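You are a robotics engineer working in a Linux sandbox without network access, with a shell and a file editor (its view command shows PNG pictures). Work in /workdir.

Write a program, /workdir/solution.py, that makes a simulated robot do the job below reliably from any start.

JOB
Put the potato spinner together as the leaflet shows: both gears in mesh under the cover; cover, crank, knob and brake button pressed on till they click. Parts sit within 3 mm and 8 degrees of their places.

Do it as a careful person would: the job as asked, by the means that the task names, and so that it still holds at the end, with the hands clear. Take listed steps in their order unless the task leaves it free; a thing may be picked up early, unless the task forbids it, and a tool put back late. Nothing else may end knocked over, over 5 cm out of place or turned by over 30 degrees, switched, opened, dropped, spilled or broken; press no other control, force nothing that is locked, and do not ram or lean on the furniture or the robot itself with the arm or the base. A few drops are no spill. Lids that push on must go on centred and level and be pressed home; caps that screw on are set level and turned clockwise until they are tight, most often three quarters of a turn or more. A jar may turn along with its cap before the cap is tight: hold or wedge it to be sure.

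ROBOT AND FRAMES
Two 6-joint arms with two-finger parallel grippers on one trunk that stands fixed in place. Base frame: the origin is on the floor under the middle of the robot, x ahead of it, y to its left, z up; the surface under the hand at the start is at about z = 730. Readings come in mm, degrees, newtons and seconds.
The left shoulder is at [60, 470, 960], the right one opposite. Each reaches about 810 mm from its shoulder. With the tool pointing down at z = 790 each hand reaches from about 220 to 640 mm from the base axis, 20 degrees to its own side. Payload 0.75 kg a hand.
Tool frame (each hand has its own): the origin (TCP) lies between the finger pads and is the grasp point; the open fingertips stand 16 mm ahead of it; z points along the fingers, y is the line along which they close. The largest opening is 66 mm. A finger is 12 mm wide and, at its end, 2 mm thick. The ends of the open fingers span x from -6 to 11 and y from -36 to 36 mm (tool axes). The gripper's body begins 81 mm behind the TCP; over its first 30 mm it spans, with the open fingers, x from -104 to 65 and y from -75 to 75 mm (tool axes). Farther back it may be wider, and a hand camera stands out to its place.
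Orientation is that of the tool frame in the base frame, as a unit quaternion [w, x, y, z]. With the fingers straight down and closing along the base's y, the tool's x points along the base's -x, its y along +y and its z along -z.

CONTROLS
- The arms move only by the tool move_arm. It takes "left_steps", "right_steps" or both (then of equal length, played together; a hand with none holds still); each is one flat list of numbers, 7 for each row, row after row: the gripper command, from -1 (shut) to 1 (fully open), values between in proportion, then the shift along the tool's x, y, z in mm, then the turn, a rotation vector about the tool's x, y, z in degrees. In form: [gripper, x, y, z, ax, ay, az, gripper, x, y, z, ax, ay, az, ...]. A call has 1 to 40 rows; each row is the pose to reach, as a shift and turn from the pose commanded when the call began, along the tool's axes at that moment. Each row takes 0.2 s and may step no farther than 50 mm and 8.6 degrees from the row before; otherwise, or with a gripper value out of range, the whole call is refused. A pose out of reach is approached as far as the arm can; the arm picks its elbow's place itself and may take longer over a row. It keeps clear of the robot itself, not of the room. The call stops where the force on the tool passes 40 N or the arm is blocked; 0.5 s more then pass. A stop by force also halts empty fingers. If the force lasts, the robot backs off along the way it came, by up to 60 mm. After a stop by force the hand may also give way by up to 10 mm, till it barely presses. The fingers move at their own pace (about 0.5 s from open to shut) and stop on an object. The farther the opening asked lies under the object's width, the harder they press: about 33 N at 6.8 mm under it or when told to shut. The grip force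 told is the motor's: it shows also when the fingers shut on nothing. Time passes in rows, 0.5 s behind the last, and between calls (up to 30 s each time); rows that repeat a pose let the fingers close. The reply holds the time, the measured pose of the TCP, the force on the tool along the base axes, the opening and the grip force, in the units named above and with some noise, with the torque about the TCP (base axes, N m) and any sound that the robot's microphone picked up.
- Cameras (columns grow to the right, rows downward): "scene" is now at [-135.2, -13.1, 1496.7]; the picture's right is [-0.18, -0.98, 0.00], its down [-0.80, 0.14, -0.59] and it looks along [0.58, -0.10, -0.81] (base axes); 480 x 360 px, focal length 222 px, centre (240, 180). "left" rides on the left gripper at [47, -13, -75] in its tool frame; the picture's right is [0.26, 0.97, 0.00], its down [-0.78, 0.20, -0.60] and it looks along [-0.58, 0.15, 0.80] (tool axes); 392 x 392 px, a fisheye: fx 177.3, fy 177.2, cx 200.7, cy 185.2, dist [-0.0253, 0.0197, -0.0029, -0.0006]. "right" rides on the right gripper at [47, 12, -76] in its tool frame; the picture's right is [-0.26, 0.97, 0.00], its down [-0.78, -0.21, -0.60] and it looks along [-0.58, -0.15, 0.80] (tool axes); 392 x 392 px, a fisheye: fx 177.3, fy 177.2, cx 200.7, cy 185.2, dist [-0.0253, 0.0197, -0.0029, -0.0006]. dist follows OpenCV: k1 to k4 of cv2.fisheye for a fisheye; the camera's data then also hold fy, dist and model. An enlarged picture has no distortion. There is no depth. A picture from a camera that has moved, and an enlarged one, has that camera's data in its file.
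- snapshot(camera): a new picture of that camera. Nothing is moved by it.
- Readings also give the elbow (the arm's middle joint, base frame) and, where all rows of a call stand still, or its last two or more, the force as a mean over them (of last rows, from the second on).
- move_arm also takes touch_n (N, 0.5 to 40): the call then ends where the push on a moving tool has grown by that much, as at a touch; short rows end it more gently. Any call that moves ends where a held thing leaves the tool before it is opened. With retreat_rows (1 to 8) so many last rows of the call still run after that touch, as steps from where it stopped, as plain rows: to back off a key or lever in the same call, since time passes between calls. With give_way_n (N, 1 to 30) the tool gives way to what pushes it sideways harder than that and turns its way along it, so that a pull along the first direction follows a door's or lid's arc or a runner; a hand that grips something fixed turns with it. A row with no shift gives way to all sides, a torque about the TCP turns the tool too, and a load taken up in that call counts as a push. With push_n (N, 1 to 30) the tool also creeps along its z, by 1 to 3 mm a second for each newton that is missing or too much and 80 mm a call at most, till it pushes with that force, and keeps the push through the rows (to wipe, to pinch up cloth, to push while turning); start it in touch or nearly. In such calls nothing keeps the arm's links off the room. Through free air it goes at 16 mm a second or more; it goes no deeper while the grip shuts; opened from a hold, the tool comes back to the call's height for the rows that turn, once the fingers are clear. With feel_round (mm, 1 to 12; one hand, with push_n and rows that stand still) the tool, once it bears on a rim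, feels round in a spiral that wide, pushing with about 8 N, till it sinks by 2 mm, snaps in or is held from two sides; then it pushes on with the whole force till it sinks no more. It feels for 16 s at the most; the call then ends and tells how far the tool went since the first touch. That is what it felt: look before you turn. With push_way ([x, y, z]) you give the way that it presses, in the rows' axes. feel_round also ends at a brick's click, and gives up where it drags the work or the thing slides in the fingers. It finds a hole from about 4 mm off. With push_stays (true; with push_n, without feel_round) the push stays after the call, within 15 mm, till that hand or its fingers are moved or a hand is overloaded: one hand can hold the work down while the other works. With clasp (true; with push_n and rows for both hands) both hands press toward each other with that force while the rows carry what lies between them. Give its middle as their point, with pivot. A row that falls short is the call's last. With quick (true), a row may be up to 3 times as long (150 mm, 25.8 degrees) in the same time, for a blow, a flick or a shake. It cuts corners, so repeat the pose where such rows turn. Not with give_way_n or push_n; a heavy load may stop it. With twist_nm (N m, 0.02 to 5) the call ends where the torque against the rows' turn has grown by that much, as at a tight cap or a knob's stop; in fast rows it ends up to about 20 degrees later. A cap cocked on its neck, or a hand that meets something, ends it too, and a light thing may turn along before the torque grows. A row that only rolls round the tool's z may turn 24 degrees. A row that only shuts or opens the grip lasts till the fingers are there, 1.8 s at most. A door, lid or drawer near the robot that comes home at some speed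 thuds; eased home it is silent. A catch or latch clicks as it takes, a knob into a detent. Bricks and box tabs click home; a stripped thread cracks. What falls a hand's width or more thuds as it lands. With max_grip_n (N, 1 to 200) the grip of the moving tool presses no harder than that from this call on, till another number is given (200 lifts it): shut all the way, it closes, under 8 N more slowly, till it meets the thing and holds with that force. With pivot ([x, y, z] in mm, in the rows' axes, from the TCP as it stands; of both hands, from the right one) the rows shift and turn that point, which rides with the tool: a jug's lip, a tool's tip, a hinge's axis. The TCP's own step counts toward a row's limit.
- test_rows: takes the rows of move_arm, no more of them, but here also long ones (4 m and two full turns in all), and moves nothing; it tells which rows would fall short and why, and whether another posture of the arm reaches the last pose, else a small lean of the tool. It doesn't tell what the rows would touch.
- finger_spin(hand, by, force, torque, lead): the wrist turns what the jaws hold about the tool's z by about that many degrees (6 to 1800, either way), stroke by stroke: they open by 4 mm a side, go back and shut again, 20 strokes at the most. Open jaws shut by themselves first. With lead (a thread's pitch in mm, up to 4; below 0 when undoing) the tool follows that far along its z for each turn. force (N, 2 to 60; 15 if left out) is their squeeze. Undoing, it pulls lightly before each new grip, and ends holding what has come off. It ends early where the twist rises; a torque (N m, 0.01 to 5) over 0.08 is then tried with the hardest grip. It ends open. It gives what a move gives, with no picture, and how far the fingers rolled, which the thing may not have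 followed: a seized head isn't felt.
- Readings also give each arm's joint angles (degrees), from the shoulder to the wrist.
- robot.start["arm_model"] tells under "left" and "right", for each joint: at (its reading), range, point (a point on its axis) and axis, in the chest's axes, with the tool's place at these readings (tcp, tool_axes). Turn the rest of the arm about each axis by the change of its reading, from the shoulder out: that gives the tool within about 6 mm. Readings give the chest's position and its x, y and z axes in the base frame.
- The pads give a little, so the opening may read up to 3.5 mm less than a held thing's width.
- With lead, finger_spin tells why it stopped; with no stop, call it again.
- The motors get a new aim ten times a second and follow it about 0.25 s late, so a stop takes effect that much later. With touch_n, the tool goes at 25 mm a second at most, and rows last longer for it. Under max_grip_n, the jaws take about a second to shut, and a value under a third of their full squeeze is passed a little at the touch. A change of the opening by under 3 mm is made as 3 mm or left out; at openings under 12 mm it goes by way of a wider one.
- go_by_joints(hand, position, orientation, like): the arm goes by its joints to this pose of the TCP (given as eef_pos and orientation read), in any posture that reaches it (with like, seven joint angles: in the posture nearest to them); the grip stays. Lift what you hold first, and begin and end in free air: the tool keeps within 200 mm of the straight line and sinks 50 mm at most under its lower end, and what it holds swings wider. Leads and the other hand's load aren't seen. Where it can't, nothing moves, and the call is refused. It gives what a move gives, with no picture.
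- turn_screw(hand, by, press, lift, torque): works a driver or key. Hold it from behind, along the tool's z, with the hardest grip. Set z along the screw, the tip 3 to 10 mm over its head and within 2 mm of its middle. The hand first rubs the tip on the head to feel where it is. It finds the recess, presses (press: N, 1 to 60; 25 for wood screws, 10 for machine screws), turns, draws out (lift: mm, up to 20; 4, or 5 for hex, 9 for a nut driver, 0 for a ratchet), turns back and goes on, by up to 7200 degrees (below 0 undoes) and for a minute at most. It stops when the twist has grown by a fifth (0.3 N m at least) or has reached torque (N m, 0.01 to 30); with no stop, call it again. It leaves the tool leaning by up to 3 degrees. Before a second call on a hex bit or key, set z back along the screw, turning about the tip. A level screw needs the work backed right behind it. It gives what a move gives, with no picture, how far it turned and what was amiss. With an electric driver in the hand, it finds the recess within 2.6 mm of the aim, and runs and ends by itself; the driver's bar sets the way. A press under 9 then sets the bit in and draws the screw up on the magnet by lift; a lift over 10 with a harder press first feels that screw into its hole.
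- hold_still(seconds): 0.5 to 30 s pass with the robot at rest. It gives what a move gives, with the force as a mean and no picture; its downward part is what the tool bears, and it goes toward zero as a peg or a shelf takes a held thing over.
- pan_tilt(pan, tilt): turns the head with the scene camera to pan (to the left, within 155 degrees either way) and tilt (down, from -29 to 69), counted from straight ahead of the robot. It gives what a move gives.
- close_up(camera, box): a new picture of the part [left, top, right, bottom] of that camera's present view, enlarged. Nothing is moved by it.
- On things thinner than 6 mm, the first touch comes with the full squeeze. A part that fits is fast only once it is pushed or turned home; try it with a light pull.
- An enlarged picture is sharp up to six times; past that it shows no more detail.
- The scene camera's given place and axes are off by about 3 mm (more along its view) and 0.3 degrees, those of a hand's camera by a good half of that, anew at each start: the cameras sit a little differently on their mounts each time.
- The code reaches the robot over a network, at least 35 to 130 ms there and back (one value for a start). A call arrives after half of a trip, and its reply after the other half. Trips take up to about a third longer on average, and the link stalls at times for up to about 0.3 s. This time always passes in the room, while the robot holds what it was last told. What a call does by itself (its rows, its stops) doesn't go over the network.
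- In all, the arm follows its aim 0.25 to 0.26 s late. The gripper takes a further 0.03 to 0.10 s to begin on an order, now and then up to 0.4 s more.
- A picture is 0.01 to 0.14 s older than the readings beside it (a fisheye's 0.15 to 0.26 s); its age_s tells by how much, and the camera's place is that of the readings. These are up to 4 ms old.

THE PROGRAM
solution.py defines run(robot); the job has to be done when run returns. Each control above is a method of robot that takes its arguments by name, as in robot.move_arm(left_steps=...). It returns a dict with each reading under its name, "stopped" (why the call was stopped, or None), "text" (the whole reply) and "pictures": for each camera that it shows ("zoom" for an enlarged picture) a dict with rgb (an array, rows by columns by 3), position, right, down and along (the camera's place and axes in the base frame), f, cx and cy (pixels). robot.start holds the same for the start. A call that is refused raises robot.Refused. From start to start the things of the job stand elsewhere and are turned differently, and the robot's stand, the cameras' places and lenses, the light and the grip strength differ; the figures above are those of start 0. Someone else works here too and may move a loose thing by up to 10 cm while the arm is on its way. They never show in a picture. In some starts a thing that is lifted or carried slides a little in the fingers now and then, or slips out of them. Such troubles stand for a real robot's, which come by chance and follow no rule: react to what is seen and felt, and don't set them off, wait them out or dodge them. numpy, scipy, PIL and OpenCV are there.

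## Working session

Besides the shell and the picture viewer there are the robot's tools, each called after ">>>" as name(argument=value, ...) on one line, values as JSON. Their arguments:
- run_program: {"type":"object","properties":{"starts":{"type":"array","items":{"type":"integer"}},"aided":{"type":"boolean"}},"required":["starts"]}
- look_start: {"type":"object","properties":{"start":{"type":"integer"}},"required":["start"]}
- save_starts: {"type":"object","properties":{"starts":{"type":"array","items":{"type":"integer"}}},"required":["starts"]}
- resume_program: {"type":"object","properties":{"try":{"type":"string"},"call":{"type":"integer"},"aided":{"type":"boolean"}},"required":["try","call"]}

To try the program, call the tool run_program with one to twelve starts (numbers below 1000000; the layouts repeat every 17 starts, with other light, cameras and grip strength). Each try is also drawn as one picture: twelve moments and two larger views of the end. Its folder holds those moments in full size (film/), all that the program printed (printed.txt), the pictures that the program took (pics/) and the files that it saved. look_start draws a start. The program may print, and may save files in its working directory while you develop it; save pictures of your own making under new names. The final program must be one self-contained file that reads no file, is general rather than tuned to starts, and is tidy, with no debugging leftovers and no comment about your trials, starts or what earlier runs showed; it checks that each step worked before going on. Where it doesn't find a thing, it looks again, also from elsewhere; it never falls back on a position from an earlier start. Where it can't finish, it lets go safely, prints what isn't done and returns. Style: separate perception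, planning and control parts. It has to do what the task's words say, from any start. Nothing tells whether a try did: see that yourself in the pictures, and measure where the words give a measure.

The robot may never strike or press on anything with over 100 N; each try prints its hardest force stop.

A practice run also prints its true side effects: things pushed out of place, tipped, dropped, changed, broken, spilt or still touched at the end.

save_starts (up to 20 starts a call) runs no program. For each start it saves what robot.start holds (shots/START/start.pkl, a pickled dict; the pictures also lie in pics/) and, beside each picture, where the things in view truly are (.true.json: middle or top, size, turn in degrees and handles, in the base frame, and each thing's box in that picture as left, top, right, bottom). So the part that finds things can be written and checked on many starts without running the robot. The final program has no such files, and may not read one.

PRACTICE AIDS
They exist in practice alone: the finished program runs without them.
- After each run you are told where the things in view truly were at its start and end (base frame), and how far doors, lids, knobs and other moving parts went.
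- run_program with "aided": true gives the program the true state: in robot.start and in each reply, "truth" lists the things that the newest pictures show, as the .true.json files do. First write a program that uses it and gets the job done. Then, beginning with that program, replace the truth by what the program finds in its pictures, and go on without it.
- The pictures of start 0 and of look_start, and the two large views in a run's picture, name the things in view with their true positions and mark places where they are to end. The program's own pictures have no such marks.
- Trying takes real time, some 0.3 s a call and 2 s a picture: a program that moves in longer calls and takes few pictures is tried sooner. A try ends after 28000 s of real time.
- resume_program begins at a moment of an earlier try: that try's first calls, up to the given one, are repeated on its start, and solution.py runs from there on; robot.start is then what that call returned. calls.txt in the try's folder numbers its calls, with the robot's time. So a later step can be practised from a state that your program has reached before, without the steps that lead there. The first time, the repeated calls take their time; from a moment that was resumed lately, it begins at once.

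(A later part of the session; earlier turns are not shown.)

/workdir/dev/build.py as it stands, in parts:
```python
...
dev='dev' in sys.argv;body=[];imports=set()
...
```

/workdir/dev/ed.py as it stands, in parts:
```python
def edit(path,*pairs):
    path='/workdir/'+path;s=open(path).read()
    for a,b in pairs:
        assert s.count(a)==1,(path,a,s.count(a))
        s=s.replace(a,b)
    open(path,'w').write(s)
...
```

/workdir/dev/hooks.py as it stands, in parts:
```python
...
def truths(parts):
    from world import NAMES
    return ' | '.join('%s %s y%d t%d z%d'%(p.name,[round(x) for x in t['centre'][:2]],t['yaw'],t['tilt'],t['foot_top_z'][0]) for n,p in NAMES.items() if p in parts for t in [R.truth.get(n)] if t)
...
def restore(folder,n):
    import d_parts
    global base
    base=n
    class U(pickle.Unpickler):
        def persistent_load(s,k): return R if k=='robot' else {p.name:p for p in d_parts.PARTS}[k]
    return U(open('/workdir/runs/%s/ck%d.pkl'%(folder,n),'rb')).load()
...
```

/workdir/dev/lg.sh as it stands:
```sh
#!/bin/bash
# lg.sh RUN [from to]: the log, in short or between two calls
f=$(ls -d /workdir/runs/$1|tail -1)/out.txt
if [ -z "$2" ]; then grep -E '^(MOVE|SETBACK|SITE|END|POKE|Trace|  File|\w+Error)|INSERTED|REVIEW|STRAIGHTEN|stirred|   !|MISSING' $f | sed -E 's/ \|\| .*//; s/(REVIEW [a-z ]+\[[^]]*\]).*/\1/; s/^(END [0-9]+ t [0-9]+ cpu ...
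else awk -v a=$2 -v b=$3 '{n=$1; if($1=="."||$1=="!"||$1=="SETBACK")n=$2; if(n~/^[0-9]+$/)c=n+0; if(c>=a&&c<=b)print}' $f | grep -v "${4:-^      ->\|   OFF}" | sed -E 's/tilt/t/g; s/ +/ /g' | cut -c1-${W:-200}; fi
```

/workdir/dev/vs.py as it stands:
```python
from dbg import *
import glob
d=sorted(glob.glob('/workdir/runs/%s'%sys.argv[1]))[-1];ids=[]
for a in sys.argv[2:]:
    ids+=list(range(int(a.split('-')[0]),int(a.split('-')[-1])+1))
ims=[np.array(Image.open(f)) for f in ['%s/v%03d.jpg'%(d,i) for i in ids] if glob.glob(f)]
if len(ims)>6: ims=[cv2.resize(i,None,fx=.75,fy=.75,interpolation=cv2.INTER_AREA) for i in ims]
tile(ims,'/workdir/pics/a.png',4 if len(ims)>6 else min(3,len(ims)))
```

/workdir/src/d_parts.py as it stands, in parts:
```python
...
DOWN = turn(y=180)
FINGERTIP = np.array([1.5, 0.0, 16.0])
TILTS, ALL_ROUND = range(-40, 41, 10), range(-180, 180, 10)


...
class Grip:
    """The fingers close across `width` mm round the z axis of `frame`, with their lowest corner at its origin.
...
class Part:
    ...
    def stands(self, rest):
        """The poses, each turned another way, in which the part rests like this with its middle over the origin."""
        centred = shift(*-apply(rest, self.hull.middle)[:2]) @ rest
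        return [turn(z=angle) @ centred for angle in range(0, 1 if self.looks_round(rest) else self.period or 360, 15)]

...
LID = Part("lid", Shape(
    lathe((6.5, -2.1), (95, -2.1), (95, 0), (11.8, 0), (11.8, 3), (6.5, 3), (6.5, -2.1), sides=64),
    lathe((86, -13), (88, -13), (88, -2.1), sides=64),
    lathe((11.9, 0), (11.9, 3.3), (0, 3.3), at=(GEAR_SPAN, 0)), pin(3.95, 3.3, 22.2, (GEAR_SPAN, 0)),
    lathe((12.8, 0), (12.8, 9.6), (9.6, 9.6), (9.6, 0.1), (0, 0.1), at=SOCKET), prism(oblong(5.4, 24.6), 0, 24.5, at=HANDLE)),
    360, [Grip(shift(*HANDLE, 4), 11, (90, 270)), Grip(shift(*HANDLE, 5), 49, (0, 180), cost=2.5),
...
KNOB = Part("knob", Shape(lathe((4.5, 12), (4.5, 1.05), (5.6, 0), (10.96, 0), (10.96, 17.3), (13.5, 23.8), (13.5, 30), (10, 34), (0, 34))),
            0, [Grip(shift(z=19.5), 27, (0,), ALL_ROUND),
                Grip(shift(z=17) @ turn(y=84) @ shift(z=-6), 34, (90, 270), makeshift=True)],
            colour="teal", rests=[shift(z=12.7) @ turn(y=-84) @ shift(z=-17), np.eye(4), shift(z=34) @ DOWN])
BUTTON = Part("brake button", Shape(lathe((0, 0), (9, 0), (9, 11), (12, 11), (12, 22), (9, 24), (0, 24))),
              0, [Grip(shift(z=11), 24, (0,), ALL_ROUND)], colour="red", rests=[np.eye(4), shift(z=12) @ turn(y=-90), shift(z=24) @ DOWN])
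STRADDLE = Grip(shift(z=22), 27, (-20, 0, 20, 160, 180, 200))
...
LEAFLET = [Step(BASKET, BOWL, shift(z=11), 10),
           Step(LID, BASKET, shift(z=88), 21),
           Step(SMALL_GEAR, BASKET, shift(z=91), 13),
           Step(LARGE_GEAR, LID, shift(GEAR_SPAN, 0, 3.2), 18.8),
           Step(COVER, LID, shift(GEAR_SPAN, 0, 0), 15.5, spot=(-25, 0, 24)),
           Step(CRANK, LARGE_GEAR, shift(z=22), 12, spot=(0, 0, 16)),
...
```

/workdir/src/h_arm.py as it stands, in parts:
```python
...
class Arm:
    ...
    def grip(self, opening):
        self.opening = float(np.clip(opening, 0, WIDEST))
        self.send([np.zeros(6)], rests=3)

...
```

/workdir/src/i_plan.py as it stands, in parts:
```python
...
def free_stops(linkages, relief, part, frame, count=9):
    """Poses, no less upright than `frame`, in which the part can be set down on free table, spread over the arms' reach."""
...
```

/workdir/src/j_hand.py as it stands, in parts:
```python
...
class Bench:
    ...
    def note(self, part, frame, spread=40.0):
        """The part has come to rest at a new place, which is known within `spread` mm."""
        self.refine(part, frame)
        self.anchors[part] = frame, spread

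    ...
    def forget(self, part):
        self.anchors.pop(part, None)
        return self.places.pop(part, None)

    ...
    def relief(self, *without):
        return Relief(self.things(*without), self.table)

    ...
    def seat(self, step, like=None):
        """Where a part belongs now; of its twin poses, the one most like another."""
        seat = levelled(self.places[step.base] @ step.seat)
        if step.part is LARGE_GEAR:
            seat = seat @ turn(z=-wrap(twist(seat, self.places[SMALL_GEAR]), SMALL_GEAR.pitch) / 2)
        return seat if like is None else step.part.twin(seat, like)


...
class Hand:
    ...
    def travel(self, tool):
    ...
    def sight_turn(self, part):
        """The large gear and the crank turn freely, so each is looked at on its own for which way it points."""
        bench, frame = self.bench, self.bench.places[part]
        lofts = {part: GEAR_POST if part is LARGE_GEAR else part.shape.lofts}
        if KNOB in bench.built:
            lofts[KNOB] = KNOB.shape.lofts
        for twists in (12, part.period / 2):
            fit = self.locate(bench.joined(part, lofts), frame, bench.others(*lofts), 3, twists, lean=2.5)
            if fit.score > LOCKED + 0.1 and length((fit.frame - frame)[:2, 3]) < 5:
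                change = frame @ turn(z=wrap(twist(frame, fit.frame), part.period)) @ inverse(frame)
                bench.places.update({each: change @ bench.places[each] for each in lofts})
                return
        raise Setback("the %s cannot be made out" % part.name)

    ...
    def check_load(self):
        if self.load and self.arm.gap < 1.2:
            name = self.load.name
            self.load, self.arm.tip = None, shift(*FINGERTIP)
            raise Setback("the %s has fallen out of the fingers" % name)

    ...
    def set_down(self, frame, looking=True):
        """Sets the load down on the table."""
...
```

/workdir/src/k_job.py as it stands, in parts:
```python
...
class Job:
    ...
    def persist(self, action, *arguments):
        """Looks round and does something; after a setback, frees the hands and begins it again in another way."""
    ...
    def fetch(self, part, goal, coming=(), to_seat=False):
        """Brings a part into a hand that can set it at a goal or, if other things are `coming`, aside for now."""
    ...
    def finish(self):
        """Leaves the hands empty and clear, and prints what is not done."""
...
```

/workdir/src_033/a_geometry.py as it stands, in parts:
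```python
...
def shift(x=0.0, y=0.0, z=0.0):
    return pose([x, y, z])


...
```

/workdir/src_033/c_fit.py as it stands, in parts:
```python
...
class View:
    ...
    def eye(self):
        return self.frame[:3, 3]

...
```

>>> resume_program(try="031_start38", call=643, aided=true)

```text
start 38: the program crashed; ended at 1307 s after 366 calls; force stops 0; side effects: none; picture: runs/035_start38/film.png
truly, at the start (base frame, mm): spinner bowl middle [449.0, -75.0, 777.0], turned -64.0 degrees; spinner basket middle [463.0, 185.0, 782.0], turned -162.0 degrees; spinner lid middle [435.0, -322.0, 749.0], turned 178.0 degrees; small gear middle [273.0, -161.0, 738.0], turned 72.0 degrees; large gear middle [269.0, 7.0, 747.0], turned -157.0 degrees; gear cover middle [271.0, 213.0, 742.0], turned 167.0 degrees; spinner crank middle [287.0, -270.0, 744.0], turned 127.0 degrees; crank knob middle [243.0, -68.0, 743.0], turned 174.0 degrees; brake button middle [270.0, -347.0, 742.0], turned 46.0 degrees; yellow silk gerbera middle [335.0, -562.0, 759.0], turned 106.0 degrees; yellow silk gerbera middle [445.0, -562.0, 759.0], turned 106.0 degrees; wooden flower rest middle [390.0, -592.0, 746.0], turned -90.0 degrees; yellow silk gerbera middle [280.0, -622.0, 759.0], turned -74.0 degrees; yellow silk gerbera middle [390.0, -622.0, 759.0], turned -74.0 degrees; spinner leaflet middle [705.0, -9.0, 863.0], turned -91.0 degrees; yellow silk gerbera middle [500.0, -622.0, 759.0], turned -74.0 degrees
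truly, at the end (base frame, mm): spinner bowl middle [429.0, -15.0, 777.0], turned -46.0 degrees; spinner basket middle [429.0, -15.0, 793.0], turned -70.0 degrees; spinner lid middle [429.0, -16.0, 835.0], turned -69.0 degrees; gear cover middle [440.0, -44.0, 841.0], turned -69.0 degrees; spinner crank middle [454.0, -78.0, 868.0], turned -67.0 degrees; crank knob middle [464.0, -102.0, 882.0], turned -98.0 degrees; brake button middle [270.0, -351.0, 742.0], turned 46.0 degrees; yellow silk gerbera middle [335.0, -562.0, 759.0], turned 106.0 degrees; yellow silk gerbera middle [445.0, -562.0, 759.0], turned 106.0 degrees; wooden flower rest middle [390.0, -592.0, 746.0], turned -90.0 degrees; yellow silk gerbera middle [280.0, -622.0, 759.0], turned -74.0 degrees; yellow silk gerbera middle [390.0, -622.0, 759.0], turned -74.0 degrees; yellow silk gerbera middle [500.0, -622.0, 759.0], turned -74.0 degrees
Setback: the crank has fallen out of the fingers.
Setback: the knob is not on its seat.
Setback: there is no way to get hold of the brake button.
Setback: there is no way to get hold of the brake button.
Setback: there is no way to get hold of the brake button.
Setback: there is no way to get hold of the brake button.
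Setback: there is no way to get hold of the brake button.
Setback: there is no way to get hold of the brake button.
Traceback (most recent call last):
  File "solution.py", line 1975, in run
    try:exec(open('/workdir/dev/s_a.py').read(),globals())
        ~~~~^^^^^^^^^^^^^^^^^^^^^^^^^^^^^^^^^^^^^^^^^^^^^^
  File "<string>", line 16, in <module>
  File "solution.py", line 1655, in persist
    raise Stuck(reason)
whole.Stuck: there is no way to get hold of the brake button
```

```bash
cd /workdir; dev/lg.sh 035_start38 | head -30; grep -E "held|REVIEW|SETBACK|sight (crank|knob)" runs/035_start38/out.txt | sed -E 's/ +/ /g' | cut -c1-150 | head -50; grep SETBACK runs/035_start38/out.txt | head -2 | grep -o "crank \[.*"
```

```text
MOVE crank right stop w8 10.4 [ 285.7 -309.3 746.4] t [-10.8 -35.4] yaw -96.9 > [ 441.1 -210.7 761. ] t [-11.4 42.4] yaw -75.0
MOVE crank right final w26 2.4 [ 401.1 -213.4 749.5] t [-9.9 0.1] yaw 179.4 > [449.3 -64.3 873.7] t [-0.5 9.9] yaw 93.0
 ! 735 r [ 394. -215. 846.] F [ 2. 2. -0.] stopped in row 5 (right hand): the held thing left the tool; the commanded pose is now the measured one
SETBACK 735 the crank has fallen out of the fingers
MOVE crank right final w26 0.5 [ 374.8 -219.3 749.5] t [-9.9 -0.3] yaw -178.4 > [449.1 -63.9 872.9] t [-0.4 9.9] yaw 92.6
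 INSERTED crank [ 1.2 2. 2.3 0.4 -0.2 -0.3]
 REVIEW crank [ 0.1 0. 2.3 -0.3 0.3 0.4]
POKE crank right 0.26717262878289205
 ! 832 r [452. -57. 890.] F [ 0. -0. 24.] heard: snap
MOVE knob right stop w27 7.5 [ 372.9 -441.4 754.7] t [-2.8 2.8] yaw -45.3 > [ 333.2 -227.2 754.7] t [-3.9 1. ] yaw -15.0
MOVE knob right final w27 4.7 [ 340.8 -230.7 752.1] t [-31. 8.2] yaw 165.2 > [ 463.4 -111.3 901.4] t [-1.8 43.9] yaw -87.6
 INSERTED knob [ 2.8 0.3 -0.1 0.8 -0. -0.6]
 REVIEW knob [3.7 0.4 1.4 2.1 1. 0. ]
SETBACK 963 the knob is not on its seat
 MISSING knob knob [463, -102] y-99 t2 z865
 REVIEW knob [-0.2 0.6 3.4 0.9 0.3 -0. ]
POKE knob right 0.151659901436759
 ! 996 r [ 470. -103. 918.] F [-3. -1. 2.] heard: snap
MOVE brake button NONE
SETBACK 1004 there is no way to get hold of the brake button
MOVE brake button NONE
SETBACK 1005 there is no way to get hold of the brake button
MOVE brake button NONE
SETBACK 1006 there is no way to get hold of the brake button
MOVE brake button NONE
SETBACK 1007 there is no way to get hold of the brake button
MOVE brake button NONE
SETBACK 1008 there is no way to get hold of the brake button
MOVE brake button NONE
SETBACK 1009 there is no way to get hold of the brake button
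653 r sight crank v5 score 0.72 n 225 share 0.64 [ 231.6 -330. 743.5] tilt [11.8 56.1] yaw -11.8 d [-2.6 0.8 0.5 0.8 0.3 -0.8]
663 r sight crank v6 score 0.73 n 302 share 0.71 [ 231.6 -329.7 743.6] tilt [12. 56.] yaw -12.1 d [-0.2 0.1 0.2 -0.9 -0.6 -0.1]
677 r held crank v7 score 0.70 n 341 [ 230.9 -329.5 766.2] tilt [12.1 56. ] yaw -12.2 d [-0.7 -0.8 0.3 -0.5 0.4 -0.2] gap 6.4
680 r held crank v8 score 0.68 n 337 [ 386.7 -213.1 764.4] tilt [ 0.5 -0.3] yaw 15.7 d [0.3 0.3 0.1 0.1 0.1 0. ] gap 6.4
708 r sight crank v11 score 0.77 n 485 share 1.00 [ 396.3 -213.6 731.2] tilt [-0. -0.] yaw 15.2 d [-1.5 -0.2 1.2 0. -0. 0.8]
715 r sight crank v12 score 0.73 n 601 share 1.00 [ 396.8 -213.5 731. ] tilt [ 0.1 -0.2] yaw 15.1 d [ 0.5 0.1 -0.1 0.1 0.1 -0. ]
734 r held crank v13 score 0.78 n 352 [ 397.3 -212.3 756.6] tilt [-0.3 -0.4] yaw 15.7 d [ 0.3 -0. -0. -0.3 0.1 0.5] gap 24.4
 ! 735 r [ 394. -215. 846.] F [ 2. 2. -0.] stopped in row 5 (right hand): the held thing left the tool; the commanded pose is now the measured one
SETBACK 735 the crank has fallen out of the fingers || bowl [429, -15] y-46 t0 z730 | basket [429, -15] y-70 t0 z740 | lid [430, -16] y-70 t0 z816 | l
750 r sight crank v20 score 0.75 n 484 share 1.00 [ 370.3 -218.9 731.1] tilt [-0.1 0. ] yaw 15.6 d [-1. 0.5 1.1 -0. -0.1 -1.1]
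757 r sight crank v21 score 0.72 n 593 share 1.00 [ 370.7 -218.8 730.7] tilt [ 0.2 -0.1] yaw 15.6 d [ 0.3 0.2 -0.4 0.1 0.3 -0. ]
773 r held crank v22 score 0.77 n 348 [ 370.4 -221. 754.8] tilt [0.3 0.2] yaw 16.7 d [ 0.5 -0.6 0.5 -0.3 0.2 0.8] gap 24.4
776 r held crank v23 score 0.79 n 380 [450.1 -67.1 916.3] tilt [-0.2 -1.8] yaw -75.1 d [-1.1 -1.2 0.4 1.8 0.1 -2.2] gap 24.4
786 r held crank v25 score 0.79 n 393 [448.1 -60.8 873.5] tilt [-0.2 0. ] yaw -72.4 d [-0.3 0. -0.5 -0.1 -0.2 0. ] gap 24.4
798 r held crank v26 score 0.80 n 387 [450.3 -58.6 856.2] tilt [-0.2 -0.4] yaw -72.4 d [ 0.3 0.3 0. 0. -0. -0.1] gap 24.4
809 r sight crank v28 score 0.79 n 533 share 1.00 [448.2 -60.3 856.4] tilt [-0.2 -0.1] yaw -72.2 d [ 0.1 0. 2.3 -0.3 0.3 0.4]
 REVIEW crank [ 0.1 0. 2.3 -0.3 0.3 0.4] bowl [429, -15] y-46 t0 z730 | basket [429, -15] y-70 t0 z741 | lid [430, -15] y-70 t0 z816 | large gear [445
815 r sight crank v31 score 0.75 n 544 share 1.00 [448.4 -60.7 856.3] tilt [0. 0.1] yaw -72.6 d [-1. -0.8 3.8 -0.6 0.1 -0.7]
848 r sight knob v33 score 0.82 n 293 share 1.00 [ 353.1 -421.2 740.8] tilt [ 39.7 -40.9] yaw 134.6 d [-2. 2.1 -0.1 -0.3 -0.3 -0.6]
856 r sight knob v34 score 0.81 n 423 share 1.00 [ 353.6 -421.7 741.2] tilt [ 39.6 -40.9] yaw 135.2 d [ 0.5 -0.5 0.4 -0. -0.1 -0. ]
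872 r held knob v35 score 0.83 n 333 [ 355.2 -420.3 764.7] tilt [ 40. -40.5] yaw 141.5 d [0.4 0.9 0.7 0.1 0.2 0.4] gap 25.3
874 r held knob v36 score 0.81 n 340 [ 309.6 -227.5 775. ] tilt [ 54.9 -15. ] yaw 159.5 d [-0.4 0.7 -0.1 0. 0. -0. ] gap 25.3
895 r sight crank v38 score 0.74 n 408 share 1.00 [450.2 -58.2 856.4] tilt [ 0. -0.2] yaw -72.6 d [ 0.3 -0.2 0.2 0. 0.1 -0.4]
898 r sight knob v39 score 0.83 n 287 share 1.00 [ 306.5 -221.1 741. ] tilt [ 55.2 -14.2] yaw 165.0 d [-1. 0.8 0. -0.1 -0.2 0.4]
907 r sight knob v40 score 0.81 n 378 share 1.00 [ 306.8 -221.1 741.2] tilt [ 55.2 -14.2] yaw 165.6 d [ 0.3 0. 0.2 0.1 -0. 0. ]
920 r held knob v41 score 0.83 n 290 [ 306.2 -221. 764.9] tilt [ 55.1 -14.5] yaw -12.1 d [ 0.1 -0.3 0.3 0. -0. -0.5] gap 25.3
923 r held knob v42 score 0.82 n 294 [ 456.5 -102. 927.3] tilt [ 0.9 -3.1] yaw 92.5 d [-0.9 2. 0.9 3.5 -0.3 -0.1] gap 25.3
934 r held knob v44 score 0.81 n 299 [ 461.8 -101.9 894.1] tilt [ 0.2 -0.2] yaw 92.4 d [-0.4 -0.1 0. -0. 0.2 -0. ] gap 25.3
951 r held knob v45 score 0.79 n 297 [ 466.6 -102. 867.6] tilt [-0. -0.8] yaw 91.7 d [ 0.1 -0.3 0. 0.2 0.2 -0. ] gap 25.3
961 r sight crank v47 score 0.69 n 334 share 0.58 [448.6 -59.1 855. ] tilt [ 1.5 -2.9] yaw -74.7 d [-0.3 0.5 0.7 2.6 1.5 -1.9]
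963 r sight knob v49 score 0.82 n 443 share 1.00 [ 464.8 -103.7 867.5] tilt [ 1. -2.1] yaw -74.7 d [ 3.7 0.4 1.4 2.1 1. -0. ]
 REVIEW knob [3.7 0.4 1.4 2.1 1. 0. ] bowl [429, -15] y-46 t0 z730 | basket [429, -15] y-70 t0 z740 | lid [430, -14] y-70 t0 z816 | large gear [446, -
SETBACK 963 the knob is not on its seat || bowl [429, -15] y-46 t0 z730 | basket [429, -15] y-70 t0 z740 | lid [430, -14] y-70 t0 z816 | large gear [4
969 r sight crank v52 score 0.83 n 249 share 0.62 [449.1 -59.7 855.4] tilt [ 1.2 -1.4] yaw -70.2 d [-0.6 -0.3 2.4 0.8 0.7 3.7]
971 r sight knob v54 score 0.82 n 512 share 1.00 [ 464.9 -103.3 867.3] tilt [ 1. -1.8] yaw -70.7 d [-0.2 0.6 3.4 0.9 0.3 0. ]
 REVIEW knob [-0.2 0.6 3.4 0.9 0.3 -0. ] bowl [429, -15] y-46 t0 z730 | basket [429, -15] y-70 t0 z740 | lid [430, -14] y-70 t0 z816 | large gear [446
976 r sight crank v57 score 0.74 n 674 share 1.00 [448.4 -60.3 857.1] tilt [ 1.7 -1.9] yaw -70.1 d [-0.8 -0.9 2.7 1.9 1.5 0.9]
SETBACK 1004 there is no way to get hold of the brake button || bowl [429, -15] y-46 t0 z730 | basket [429, -15] y-70 t0 z741 | lid [429, -16] y-69 t0
SETBACK 1005 there is no way to get hold of the brake button || bowl [429, -15] y-46 t0 z730 | basket [429, -15] y-70 t0 z741 | lid [429, -16] y-69 t0
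SETBACK 1006 there is no way to get hold of the brake button || bowl [429, -15] y-46 t0 z730 | basket [429, -15] y-70 t0 z741 | lid [429, -16] y-69 t0
SETBACK 1007 there is no way to get hold of the brake button || bowl [429, -15] y-46 t0 z730 | basket [429, -15] y-70 t0 z741 | lid [429, -16] y-69 t0
SETBACK 1008 there is no way to get hold of the brake button || bowl [429, -15] y-46 t0 z730 | basket [429, -15] y-70 t0 z741 | lid [429, -16] y-69 t0
SETBACK 1009 there is no way to get hold of the brake button || bowl [429, -15] y-46 t0 z730 | basket [429, -15] y-70 t0 z741 | lid [429, -16] y-69 t0
crank [388, -212] y17 t0 z730 | knob [364, -433] y73 t84 z725 | brake button [270, -351] y46 t0 z730
crank [454, -78] y-69 t2 z852 | knob [463, -102] y-99 t2 z865 | brake button [270, -351] y46 t0 z730
```

```bash
cd /workdir/dev; cat > e1.py <<'E'
from ed import *
edit('src/d_parts.py',
('TILTS, ALL_ROUND = range(-40, 41, 10), range(-180, 180, 10)\n','TILTS, WIDE_TILTS, UPENDING = range(-40, 41, 10), range(-100, 101, 10), (-140, -130, 130, 140)\n'),
('(0,), ALL_ROUND),\n','(0,), WIDE_TILTS), Grip(shift(z=15.5), 27, (0,), UPENDING, makeshift=True),\n'),
('''(0,), ALL_ROUND)], colour="red", ''','''(0,), WIDE_TILTS), Grip(shift(z=6), 24, (0,), UPENDING, makeshift=True)],
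              colour="red", '''))
edit('src/j_hand.py',('twists, lean=2.5)','twists, 2.5 * (KNOB in lofts))'))
E
python e1.py; cd ..; ls runs/035_start38/ck*; cat > dev/s_a.py <<'E'
job=dev.restore('035_start38',CK)
def topple():
    stop=free_stops(job.linkages,job.bench.relief(BUTTON),BUTTON,np.eye(4))[0]
    goal=stop@BUTTON.stands(BUTTON.rests[2])[0]
    old=free_stops;globals()['free_stops']=lambda l,r,p,f:old(l,r,p,DOWN)
    BUTTON.grips[1].makeshift=False
    hand,g=job.fetch(BUTTON,lambda:goal);hand.set_down(g)
    globals()['free_stops']=old;BUTTON.grips[1].makeshift=True
    job.bench.forget(BUTTON);dev.note('   ! toppled',dev.truths([BUTTON]))
job.persist(topple)
ins=Job.insert
def drop(self,hand,step,like):
    Job.insert=ins
    hand.travel(hand.goal(shift(*(self.bench.places[LID][:3,:3]@[-12,24,0]))@self.bench.seat(step,like)@shift(),40))
    hand.arm.grip(50);hand.arm.grip(0);dev.note('   ! dropped',dev.truths([BUTTON]));hand.check_load()
Job.insert=drop
job.persist(job.fit,LEAFLET[7]);job.persist(job.click);job.persist(job.straighten)
job.finish()
E
sed -i "s/CK/$(ls runs/035_start38/ck* | sed 's/.*ck//;s/.pkl//' | sort -n | tail -1)/" dev/s_a.py; head -1 dev/s_a.py; python dev/build.py dev dev/s_a.py; head -3 runs/035_start38/calls.txt; tail -3 runs/035_start38/calls.txt
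```

```text
runs/035_start38/ck1002.pkl
runs/035_start38/ck839.pkl
job=dev.restore('035_start38',1002)
1 4.7 s move_arm
2 6.1 s move_arm
3 8.1 s move_arm
1007 1302.3 s close_up
1008 1304.8 s close_up
1009 1307.1 s close_up
```

>>> resume_program(try="035_start38", call=1002, aided=true)

```text
start 38: the program crashed; ended at 1580 s after 237 calls; force stops 2, the hardest at 59 N; side effects: spin button is still touched; picture: runs/036_start38/film.png
truly, at the start (base frame, mm): spinner bowl middle [449.0, -75.0, 777.0], turned -64.0 degrees; spinner basket middle [463.0, 185.0, 782.0], turned -162.0 degrees; spinner lid middle [435.0, -322.0, 749.0], turned 178.0 degrees; small gear middle [273.0, -161.0, 738.0], turned 72.0 degrees; large gear middle [269.0, 7.0, 747.0], turned -157.0 degrees; gear cover middle [271.0, 213.0, 742.0], turned 167.0 degrees; spinner crank middle [287.0, -270.0, 744.0], turned 127.0 degrees; crank knob middle [243.0, -68.0, 743.0], turned 174.0 degrees; brake button middle [270.0, -347.0, 742.0], turned 46.0 degrees; yellow silk gerbera middle [335.0, -562.0, 759.0], turned 106.0 degrees; yellow silk gerbera middle [445.0, -562.0, 759.0], turned 106.0 degrees; wooden flower rest middle [390.0, -592.0, 746.0], turned -90.0 degrees; yellow silk gerbera middle [280.0, -622.0, 759.0], turned -74.0 degrees; yellow silk gerbera middle [390.0, -622.0, 759.0], turned -74.0 degrees; spinner leaflet middle [705.0, -9.0, 863.0], turned -91.0 degrees; yellow silk gerbera middle [500.0, -622.0, 759.0], turned -74.0 degrees
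truly, at the end (base frame, mm): spinner bowl middle [429.0, -15.0, 777.0], turned -46.0 degrees; spinner basket middle [429.0, -15.0, 793.0], turned -70.0 degrees; spinner lid middle [430.0, -16.0, 835.0], turned -70.0 degrees; gear cover middle [440.0, -44.0, 841.0], turned -70.0 degrees; spinner crank middle [387.0, -137.0, 741.0], turned -141.0 degrees; crank knob middle [364.0, -433.0, 742.0], turned 73.0 degrees; brake button middle [345.0, -282.0, 766.0], turned 56.0 degrees; yellow silk gerbera middle [335.0, -562.0, 759.0], turned 106.0 degrees; yellow silk gerbera middle [445.0, -562.0, 759.0], turned 106.0 degrees; wooden flower rest middle [390.0, -592.0, 746.0], turned -90.0 degrees; yellow silk gerbera middle [390.0, -622.0, 759.0], turned -74.0 degrees; yellow silk gerbera middle [280.0, -622.0, 759.0], turned -74.0 degrees; yellow silk gerbera middle [500.0, -622.0, 759.0], turned -74.0 degrees; spinner leaflet middle [705.0, -9.0, 863.0], turned -91.0 degrees
Setback: the arm fell short.
Setback: the brake button has slipped in the fingers.
Setback: the brake button has slipped in the fingers.
Setback: the brake button has slipped in the fingers.
Setback: the brake button has slipped in the fingers.
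Setback: the brake button has slipped in the fingers.
Traceback (most recent call last):
  File "solution.py", line 1976, in run
    try:exec(open('/workdir/dev/s_a.py').read(),globals())
        ~~~~^^^^^^^^^^^^^^^^^^^^^^^^^^^^^^^^^^^^^^^^^^^^^^
  File "<string>", line 10, in <module>
  File "solution.py", line 1656, in persist
    raise Stuck(reason)
whole.Stuck: the brake button has slipped in the fingers
```

```bash
cd /workdir; grep -vE "^      (\.|->)" runs/036_start38/out.txt | sed -E 's/ \|\| .*(brake.*)/ \1/; s/ +/ /g' | cut -c1-170 | head -40; cd dev; python vs.py 036_start38 3-10
```

```text
 ! 1003 r [ 263. -447. 1027.] F [6. 1. 3.] stops so far: 2, the hardest at 59 N
SETBACK 1003 the arm fell short brake button [270, -351] y46 t0 z730
 ! 1004 r [ 313. -493. 1023.] F [-5. 1. -4.] stops so far: 2, the hardest at 59 N
1005 LOOK v1 t 1298 cpu 1
MOVE brake button right stop w24 24.6 [ 273.6 -349.4 759.6] tilt [-12.1 15.6] yaw -52.4 > [307.7 89.4 758.6] tilt [18.9 5.1] yaw -165.0
 ! 1006 r [ 317. -364. 866.] F [ 2. -0. 3.] stops so far: 2, the hardest at 59 N
 ! 1007 r [ 293. -338. 823.] F [0. 0. 2.] stops so far: 2, the hardest at 59 N
1008 r sight brake button v2 score 0.78 n 350 share 1.00 [ 270.4 -350.1 730.5] tilt [ 0.5 -0.6] yaw 7.6 d [-1.6 -2.6 -0.5 0.5 0.3 0. ]
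 ! 1009 r [ 273. -346. 819.] F [ 5. 3. -3.] stops so far: 2, the hardest at 59 N
 ! 1010 r [ 275. -351. 807.] F [1. 2. 3.] stops so far: 2, the hardest at 59 N
 ! 1011 r [ 273. -352. 796.] F [3. 2. 3.] stops so far: 2, the hardest at 59 N
 ! 1012 r [ 273. -352. 790.] F [-0. 1. 3.] stops so far: 2, the hardest at 59 N
 ! 1013 r [ 272. -352. 786.] F [-2. -1. 2.] stops so far: 2, the hardest at 59 N
 ! 1014 r [ 273. -353. 784.] F [ 0. -0. 2.] stops so far: 2, the hardest at 59 N
 ! 1015 r [ 273. -352. 781.] F [1. 0. 2.] stops so far: 2, the hardest at 59 N
1016 r sight brake button v3 score 0.78 n 532 share 1.00 [ 271.1 -350.7 730.7] tilt [-0. -0.] yaw 7.7 d [ 0.8 -0.8 0.3 -0.5 -0.5 0. ]
 ! 1017 r [ 273. -353. 772.] F [-0. -1. 2.] stops so far: 2, the hardest at 59 N
 ! 1018 r [ 273. -353. 767.] F [ 1. -0. 4.] stops so far: 2, the hardest at 59 N
 ! 1019 r [ 272. -353. 764.] F [-3. -2. 2.] stops so far: 2, the hardest at 59 N
 ! 1020 r [ 271. -354. 761.] F [-4. -2. 3.] stops so far: 2, the hardest at 59 N
 ! 1021 r [ 272. -353. 761.] F [-3. -2. 3.] stops so far: 2, the hardest at 59 N
 ! 1022 r [ 272. -352. 760.] F [-3. -2. 2.] stops so far: 2, the hardest at 59 N
 ! 1023 r [ 272. -352. 760.] F [-3. -2. 3.] stops so far: 2, the hardest at 59 N
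 down [ 0.5 -0.2 -0.5 0. -0.2 -0.1] [-3. -2. 3.]
 ! 1024 r [ 281. -345. 762.] F [ 0. -0. -4.] stops so far: 2, the hardest at 59 N
 ! 1025 r [ 282. -345. 762.] F [-2. -1. -1.] stops so far: 2, the hardest at 59 N
 gap 22.4
 ! 1026 r [ 284. -344. 765.] F [-1. -1. -5.] stops so far: 2, the hardest at 59 N
 ! 1027 r [ 286. -343. 771.] F [ 2. 0. -6.] stops so far: 2, the hardest at 59 N
 ! 1028 r [ 284. -343. 781.] F [ 5. 2. -6.] stops so far: 2, the hardest at 59 N
 ! 1029 r [ 283. -344. 787.] F [ 6. 2. -5.] stops so far: 2, the hardest at 59 N
1030 r held brake button v4 score 0.33 n 261 [ 262.8 -337. 746.8] tilt [ 11.7 -19.6] yaw 129.5 d [-9. 12.5 -8.1 20. 12.4 1.1] gap 22.4
SETBACK 1030 the brake button has slipped in the fingers brake button [281, -343] y48 t1 z754
 ! 1031 r [ 284. -344. 791.] F [ 6. 0. -5.] stops so far: 2, the hardest at 59 N
 ! 1032 r [ 284. -344. 796.] F [ 4. 2. -4.] stops so far: 2, the hardest at 59 N
 ! 1033 r [ 278. -345. 804.] F [ 1. 1. -6.] stops so far: 2, the hardest at 59 N
 ! 1034 r [ 278. -344. 814.] F [-2. -0. -4.] stops so far: 2, the hardest at 59 N
 ! 1035 r [ 284. -344. 796.] F [-4. -0. 2.] stops so far: 2, the hardest at 59 N
 ! 1036 r [ 287. -344. 787.] F [-2. -0. 2.] stops so far: 2, the hardest at 59 N
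 ! 1037 r [ 286. -344. 786.] F [ 2. 1. -0.] stops so far: 2, the hardest at 59 N
```

View /workdir/pics/a.png

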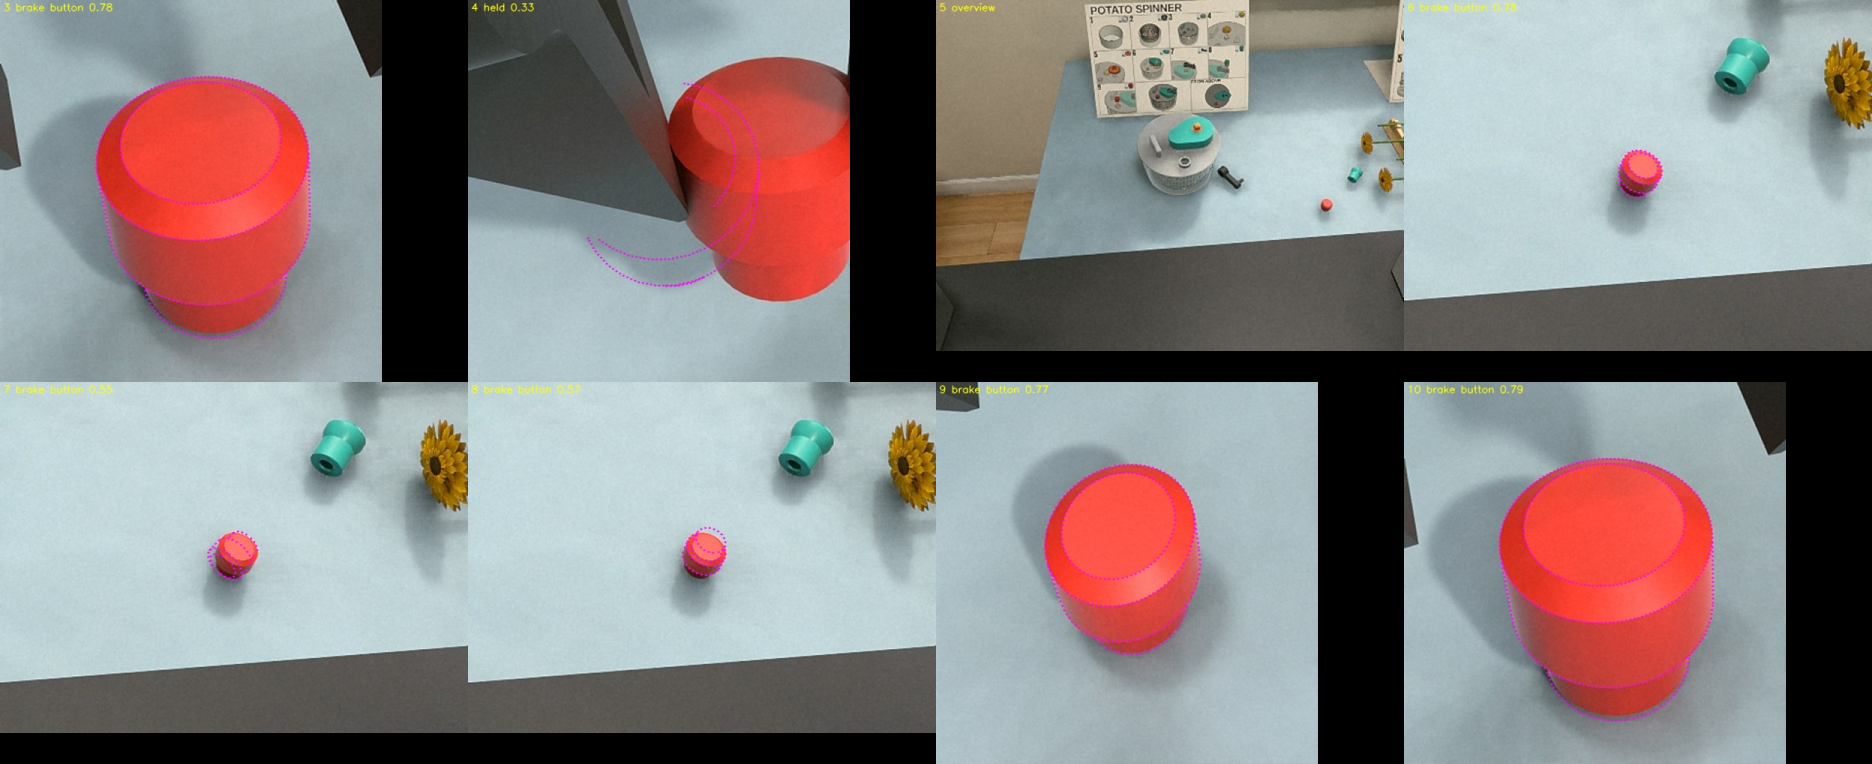

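```bash
cd /workdir; ls; ls src dev; wc -l src/*
```

```text
dev
pics
runs
shots
solution.py
src
src_030
src_031
src_033
start0
dev:
PP.pkl
__pycache__
build.py
bv.pkl
cal.pkl
data.py
dbg.py
e1.py
ed.py
ex.py
fake.py
hooks.py
init1.pkl
lg.sh
lib0.py
maps.py
models0.py
models1.py
models2.py
pfit.py
rec.py
s_a.py
s_off.py
sheet.py
st.py
t1.py
t10.py
t11.py
t12.py
t13.py
t14.py
t15.py
t16.py
t17.py
t18.py
t19.py
t2.py
t20.py
t21.py
t22.py
t23.py
t24.py
t3.py
t30.py
t31.py
t32.py
t33.py
t34.py
t35.py
t36.py
t4.py
t40.py
t41.py
t42.py
t43.py
t5.py
t6.py
t7.py
t8.py
t9.py
tr.py
two.sh
vs.py
world.py

src:
__pycache__
a_geometry.py
b_shapes.py
c_fit.py
d_parts.py
e_linkage.py
f_space.py
g_sight.py
g_survey.py
h_arm.py
header.txt
i_plan.py
j_hand.py
k_job.py
      0 src/__pycache__
     87 src/a_geometry.py
    120 src/b_shapes.py
    227 src/c_fit.py
    144 src/d_parts.py
     53 src/e_linkage.py
    129 src/f_space.py
    162 src/g_sight.py
    118 src/g_survey.py
    179 src/h_arm.py
      6 src/header.txt
    137 src/i_plan.py
    242 src/j_hand.py
    354 src/k_job.py
   1958 total
```

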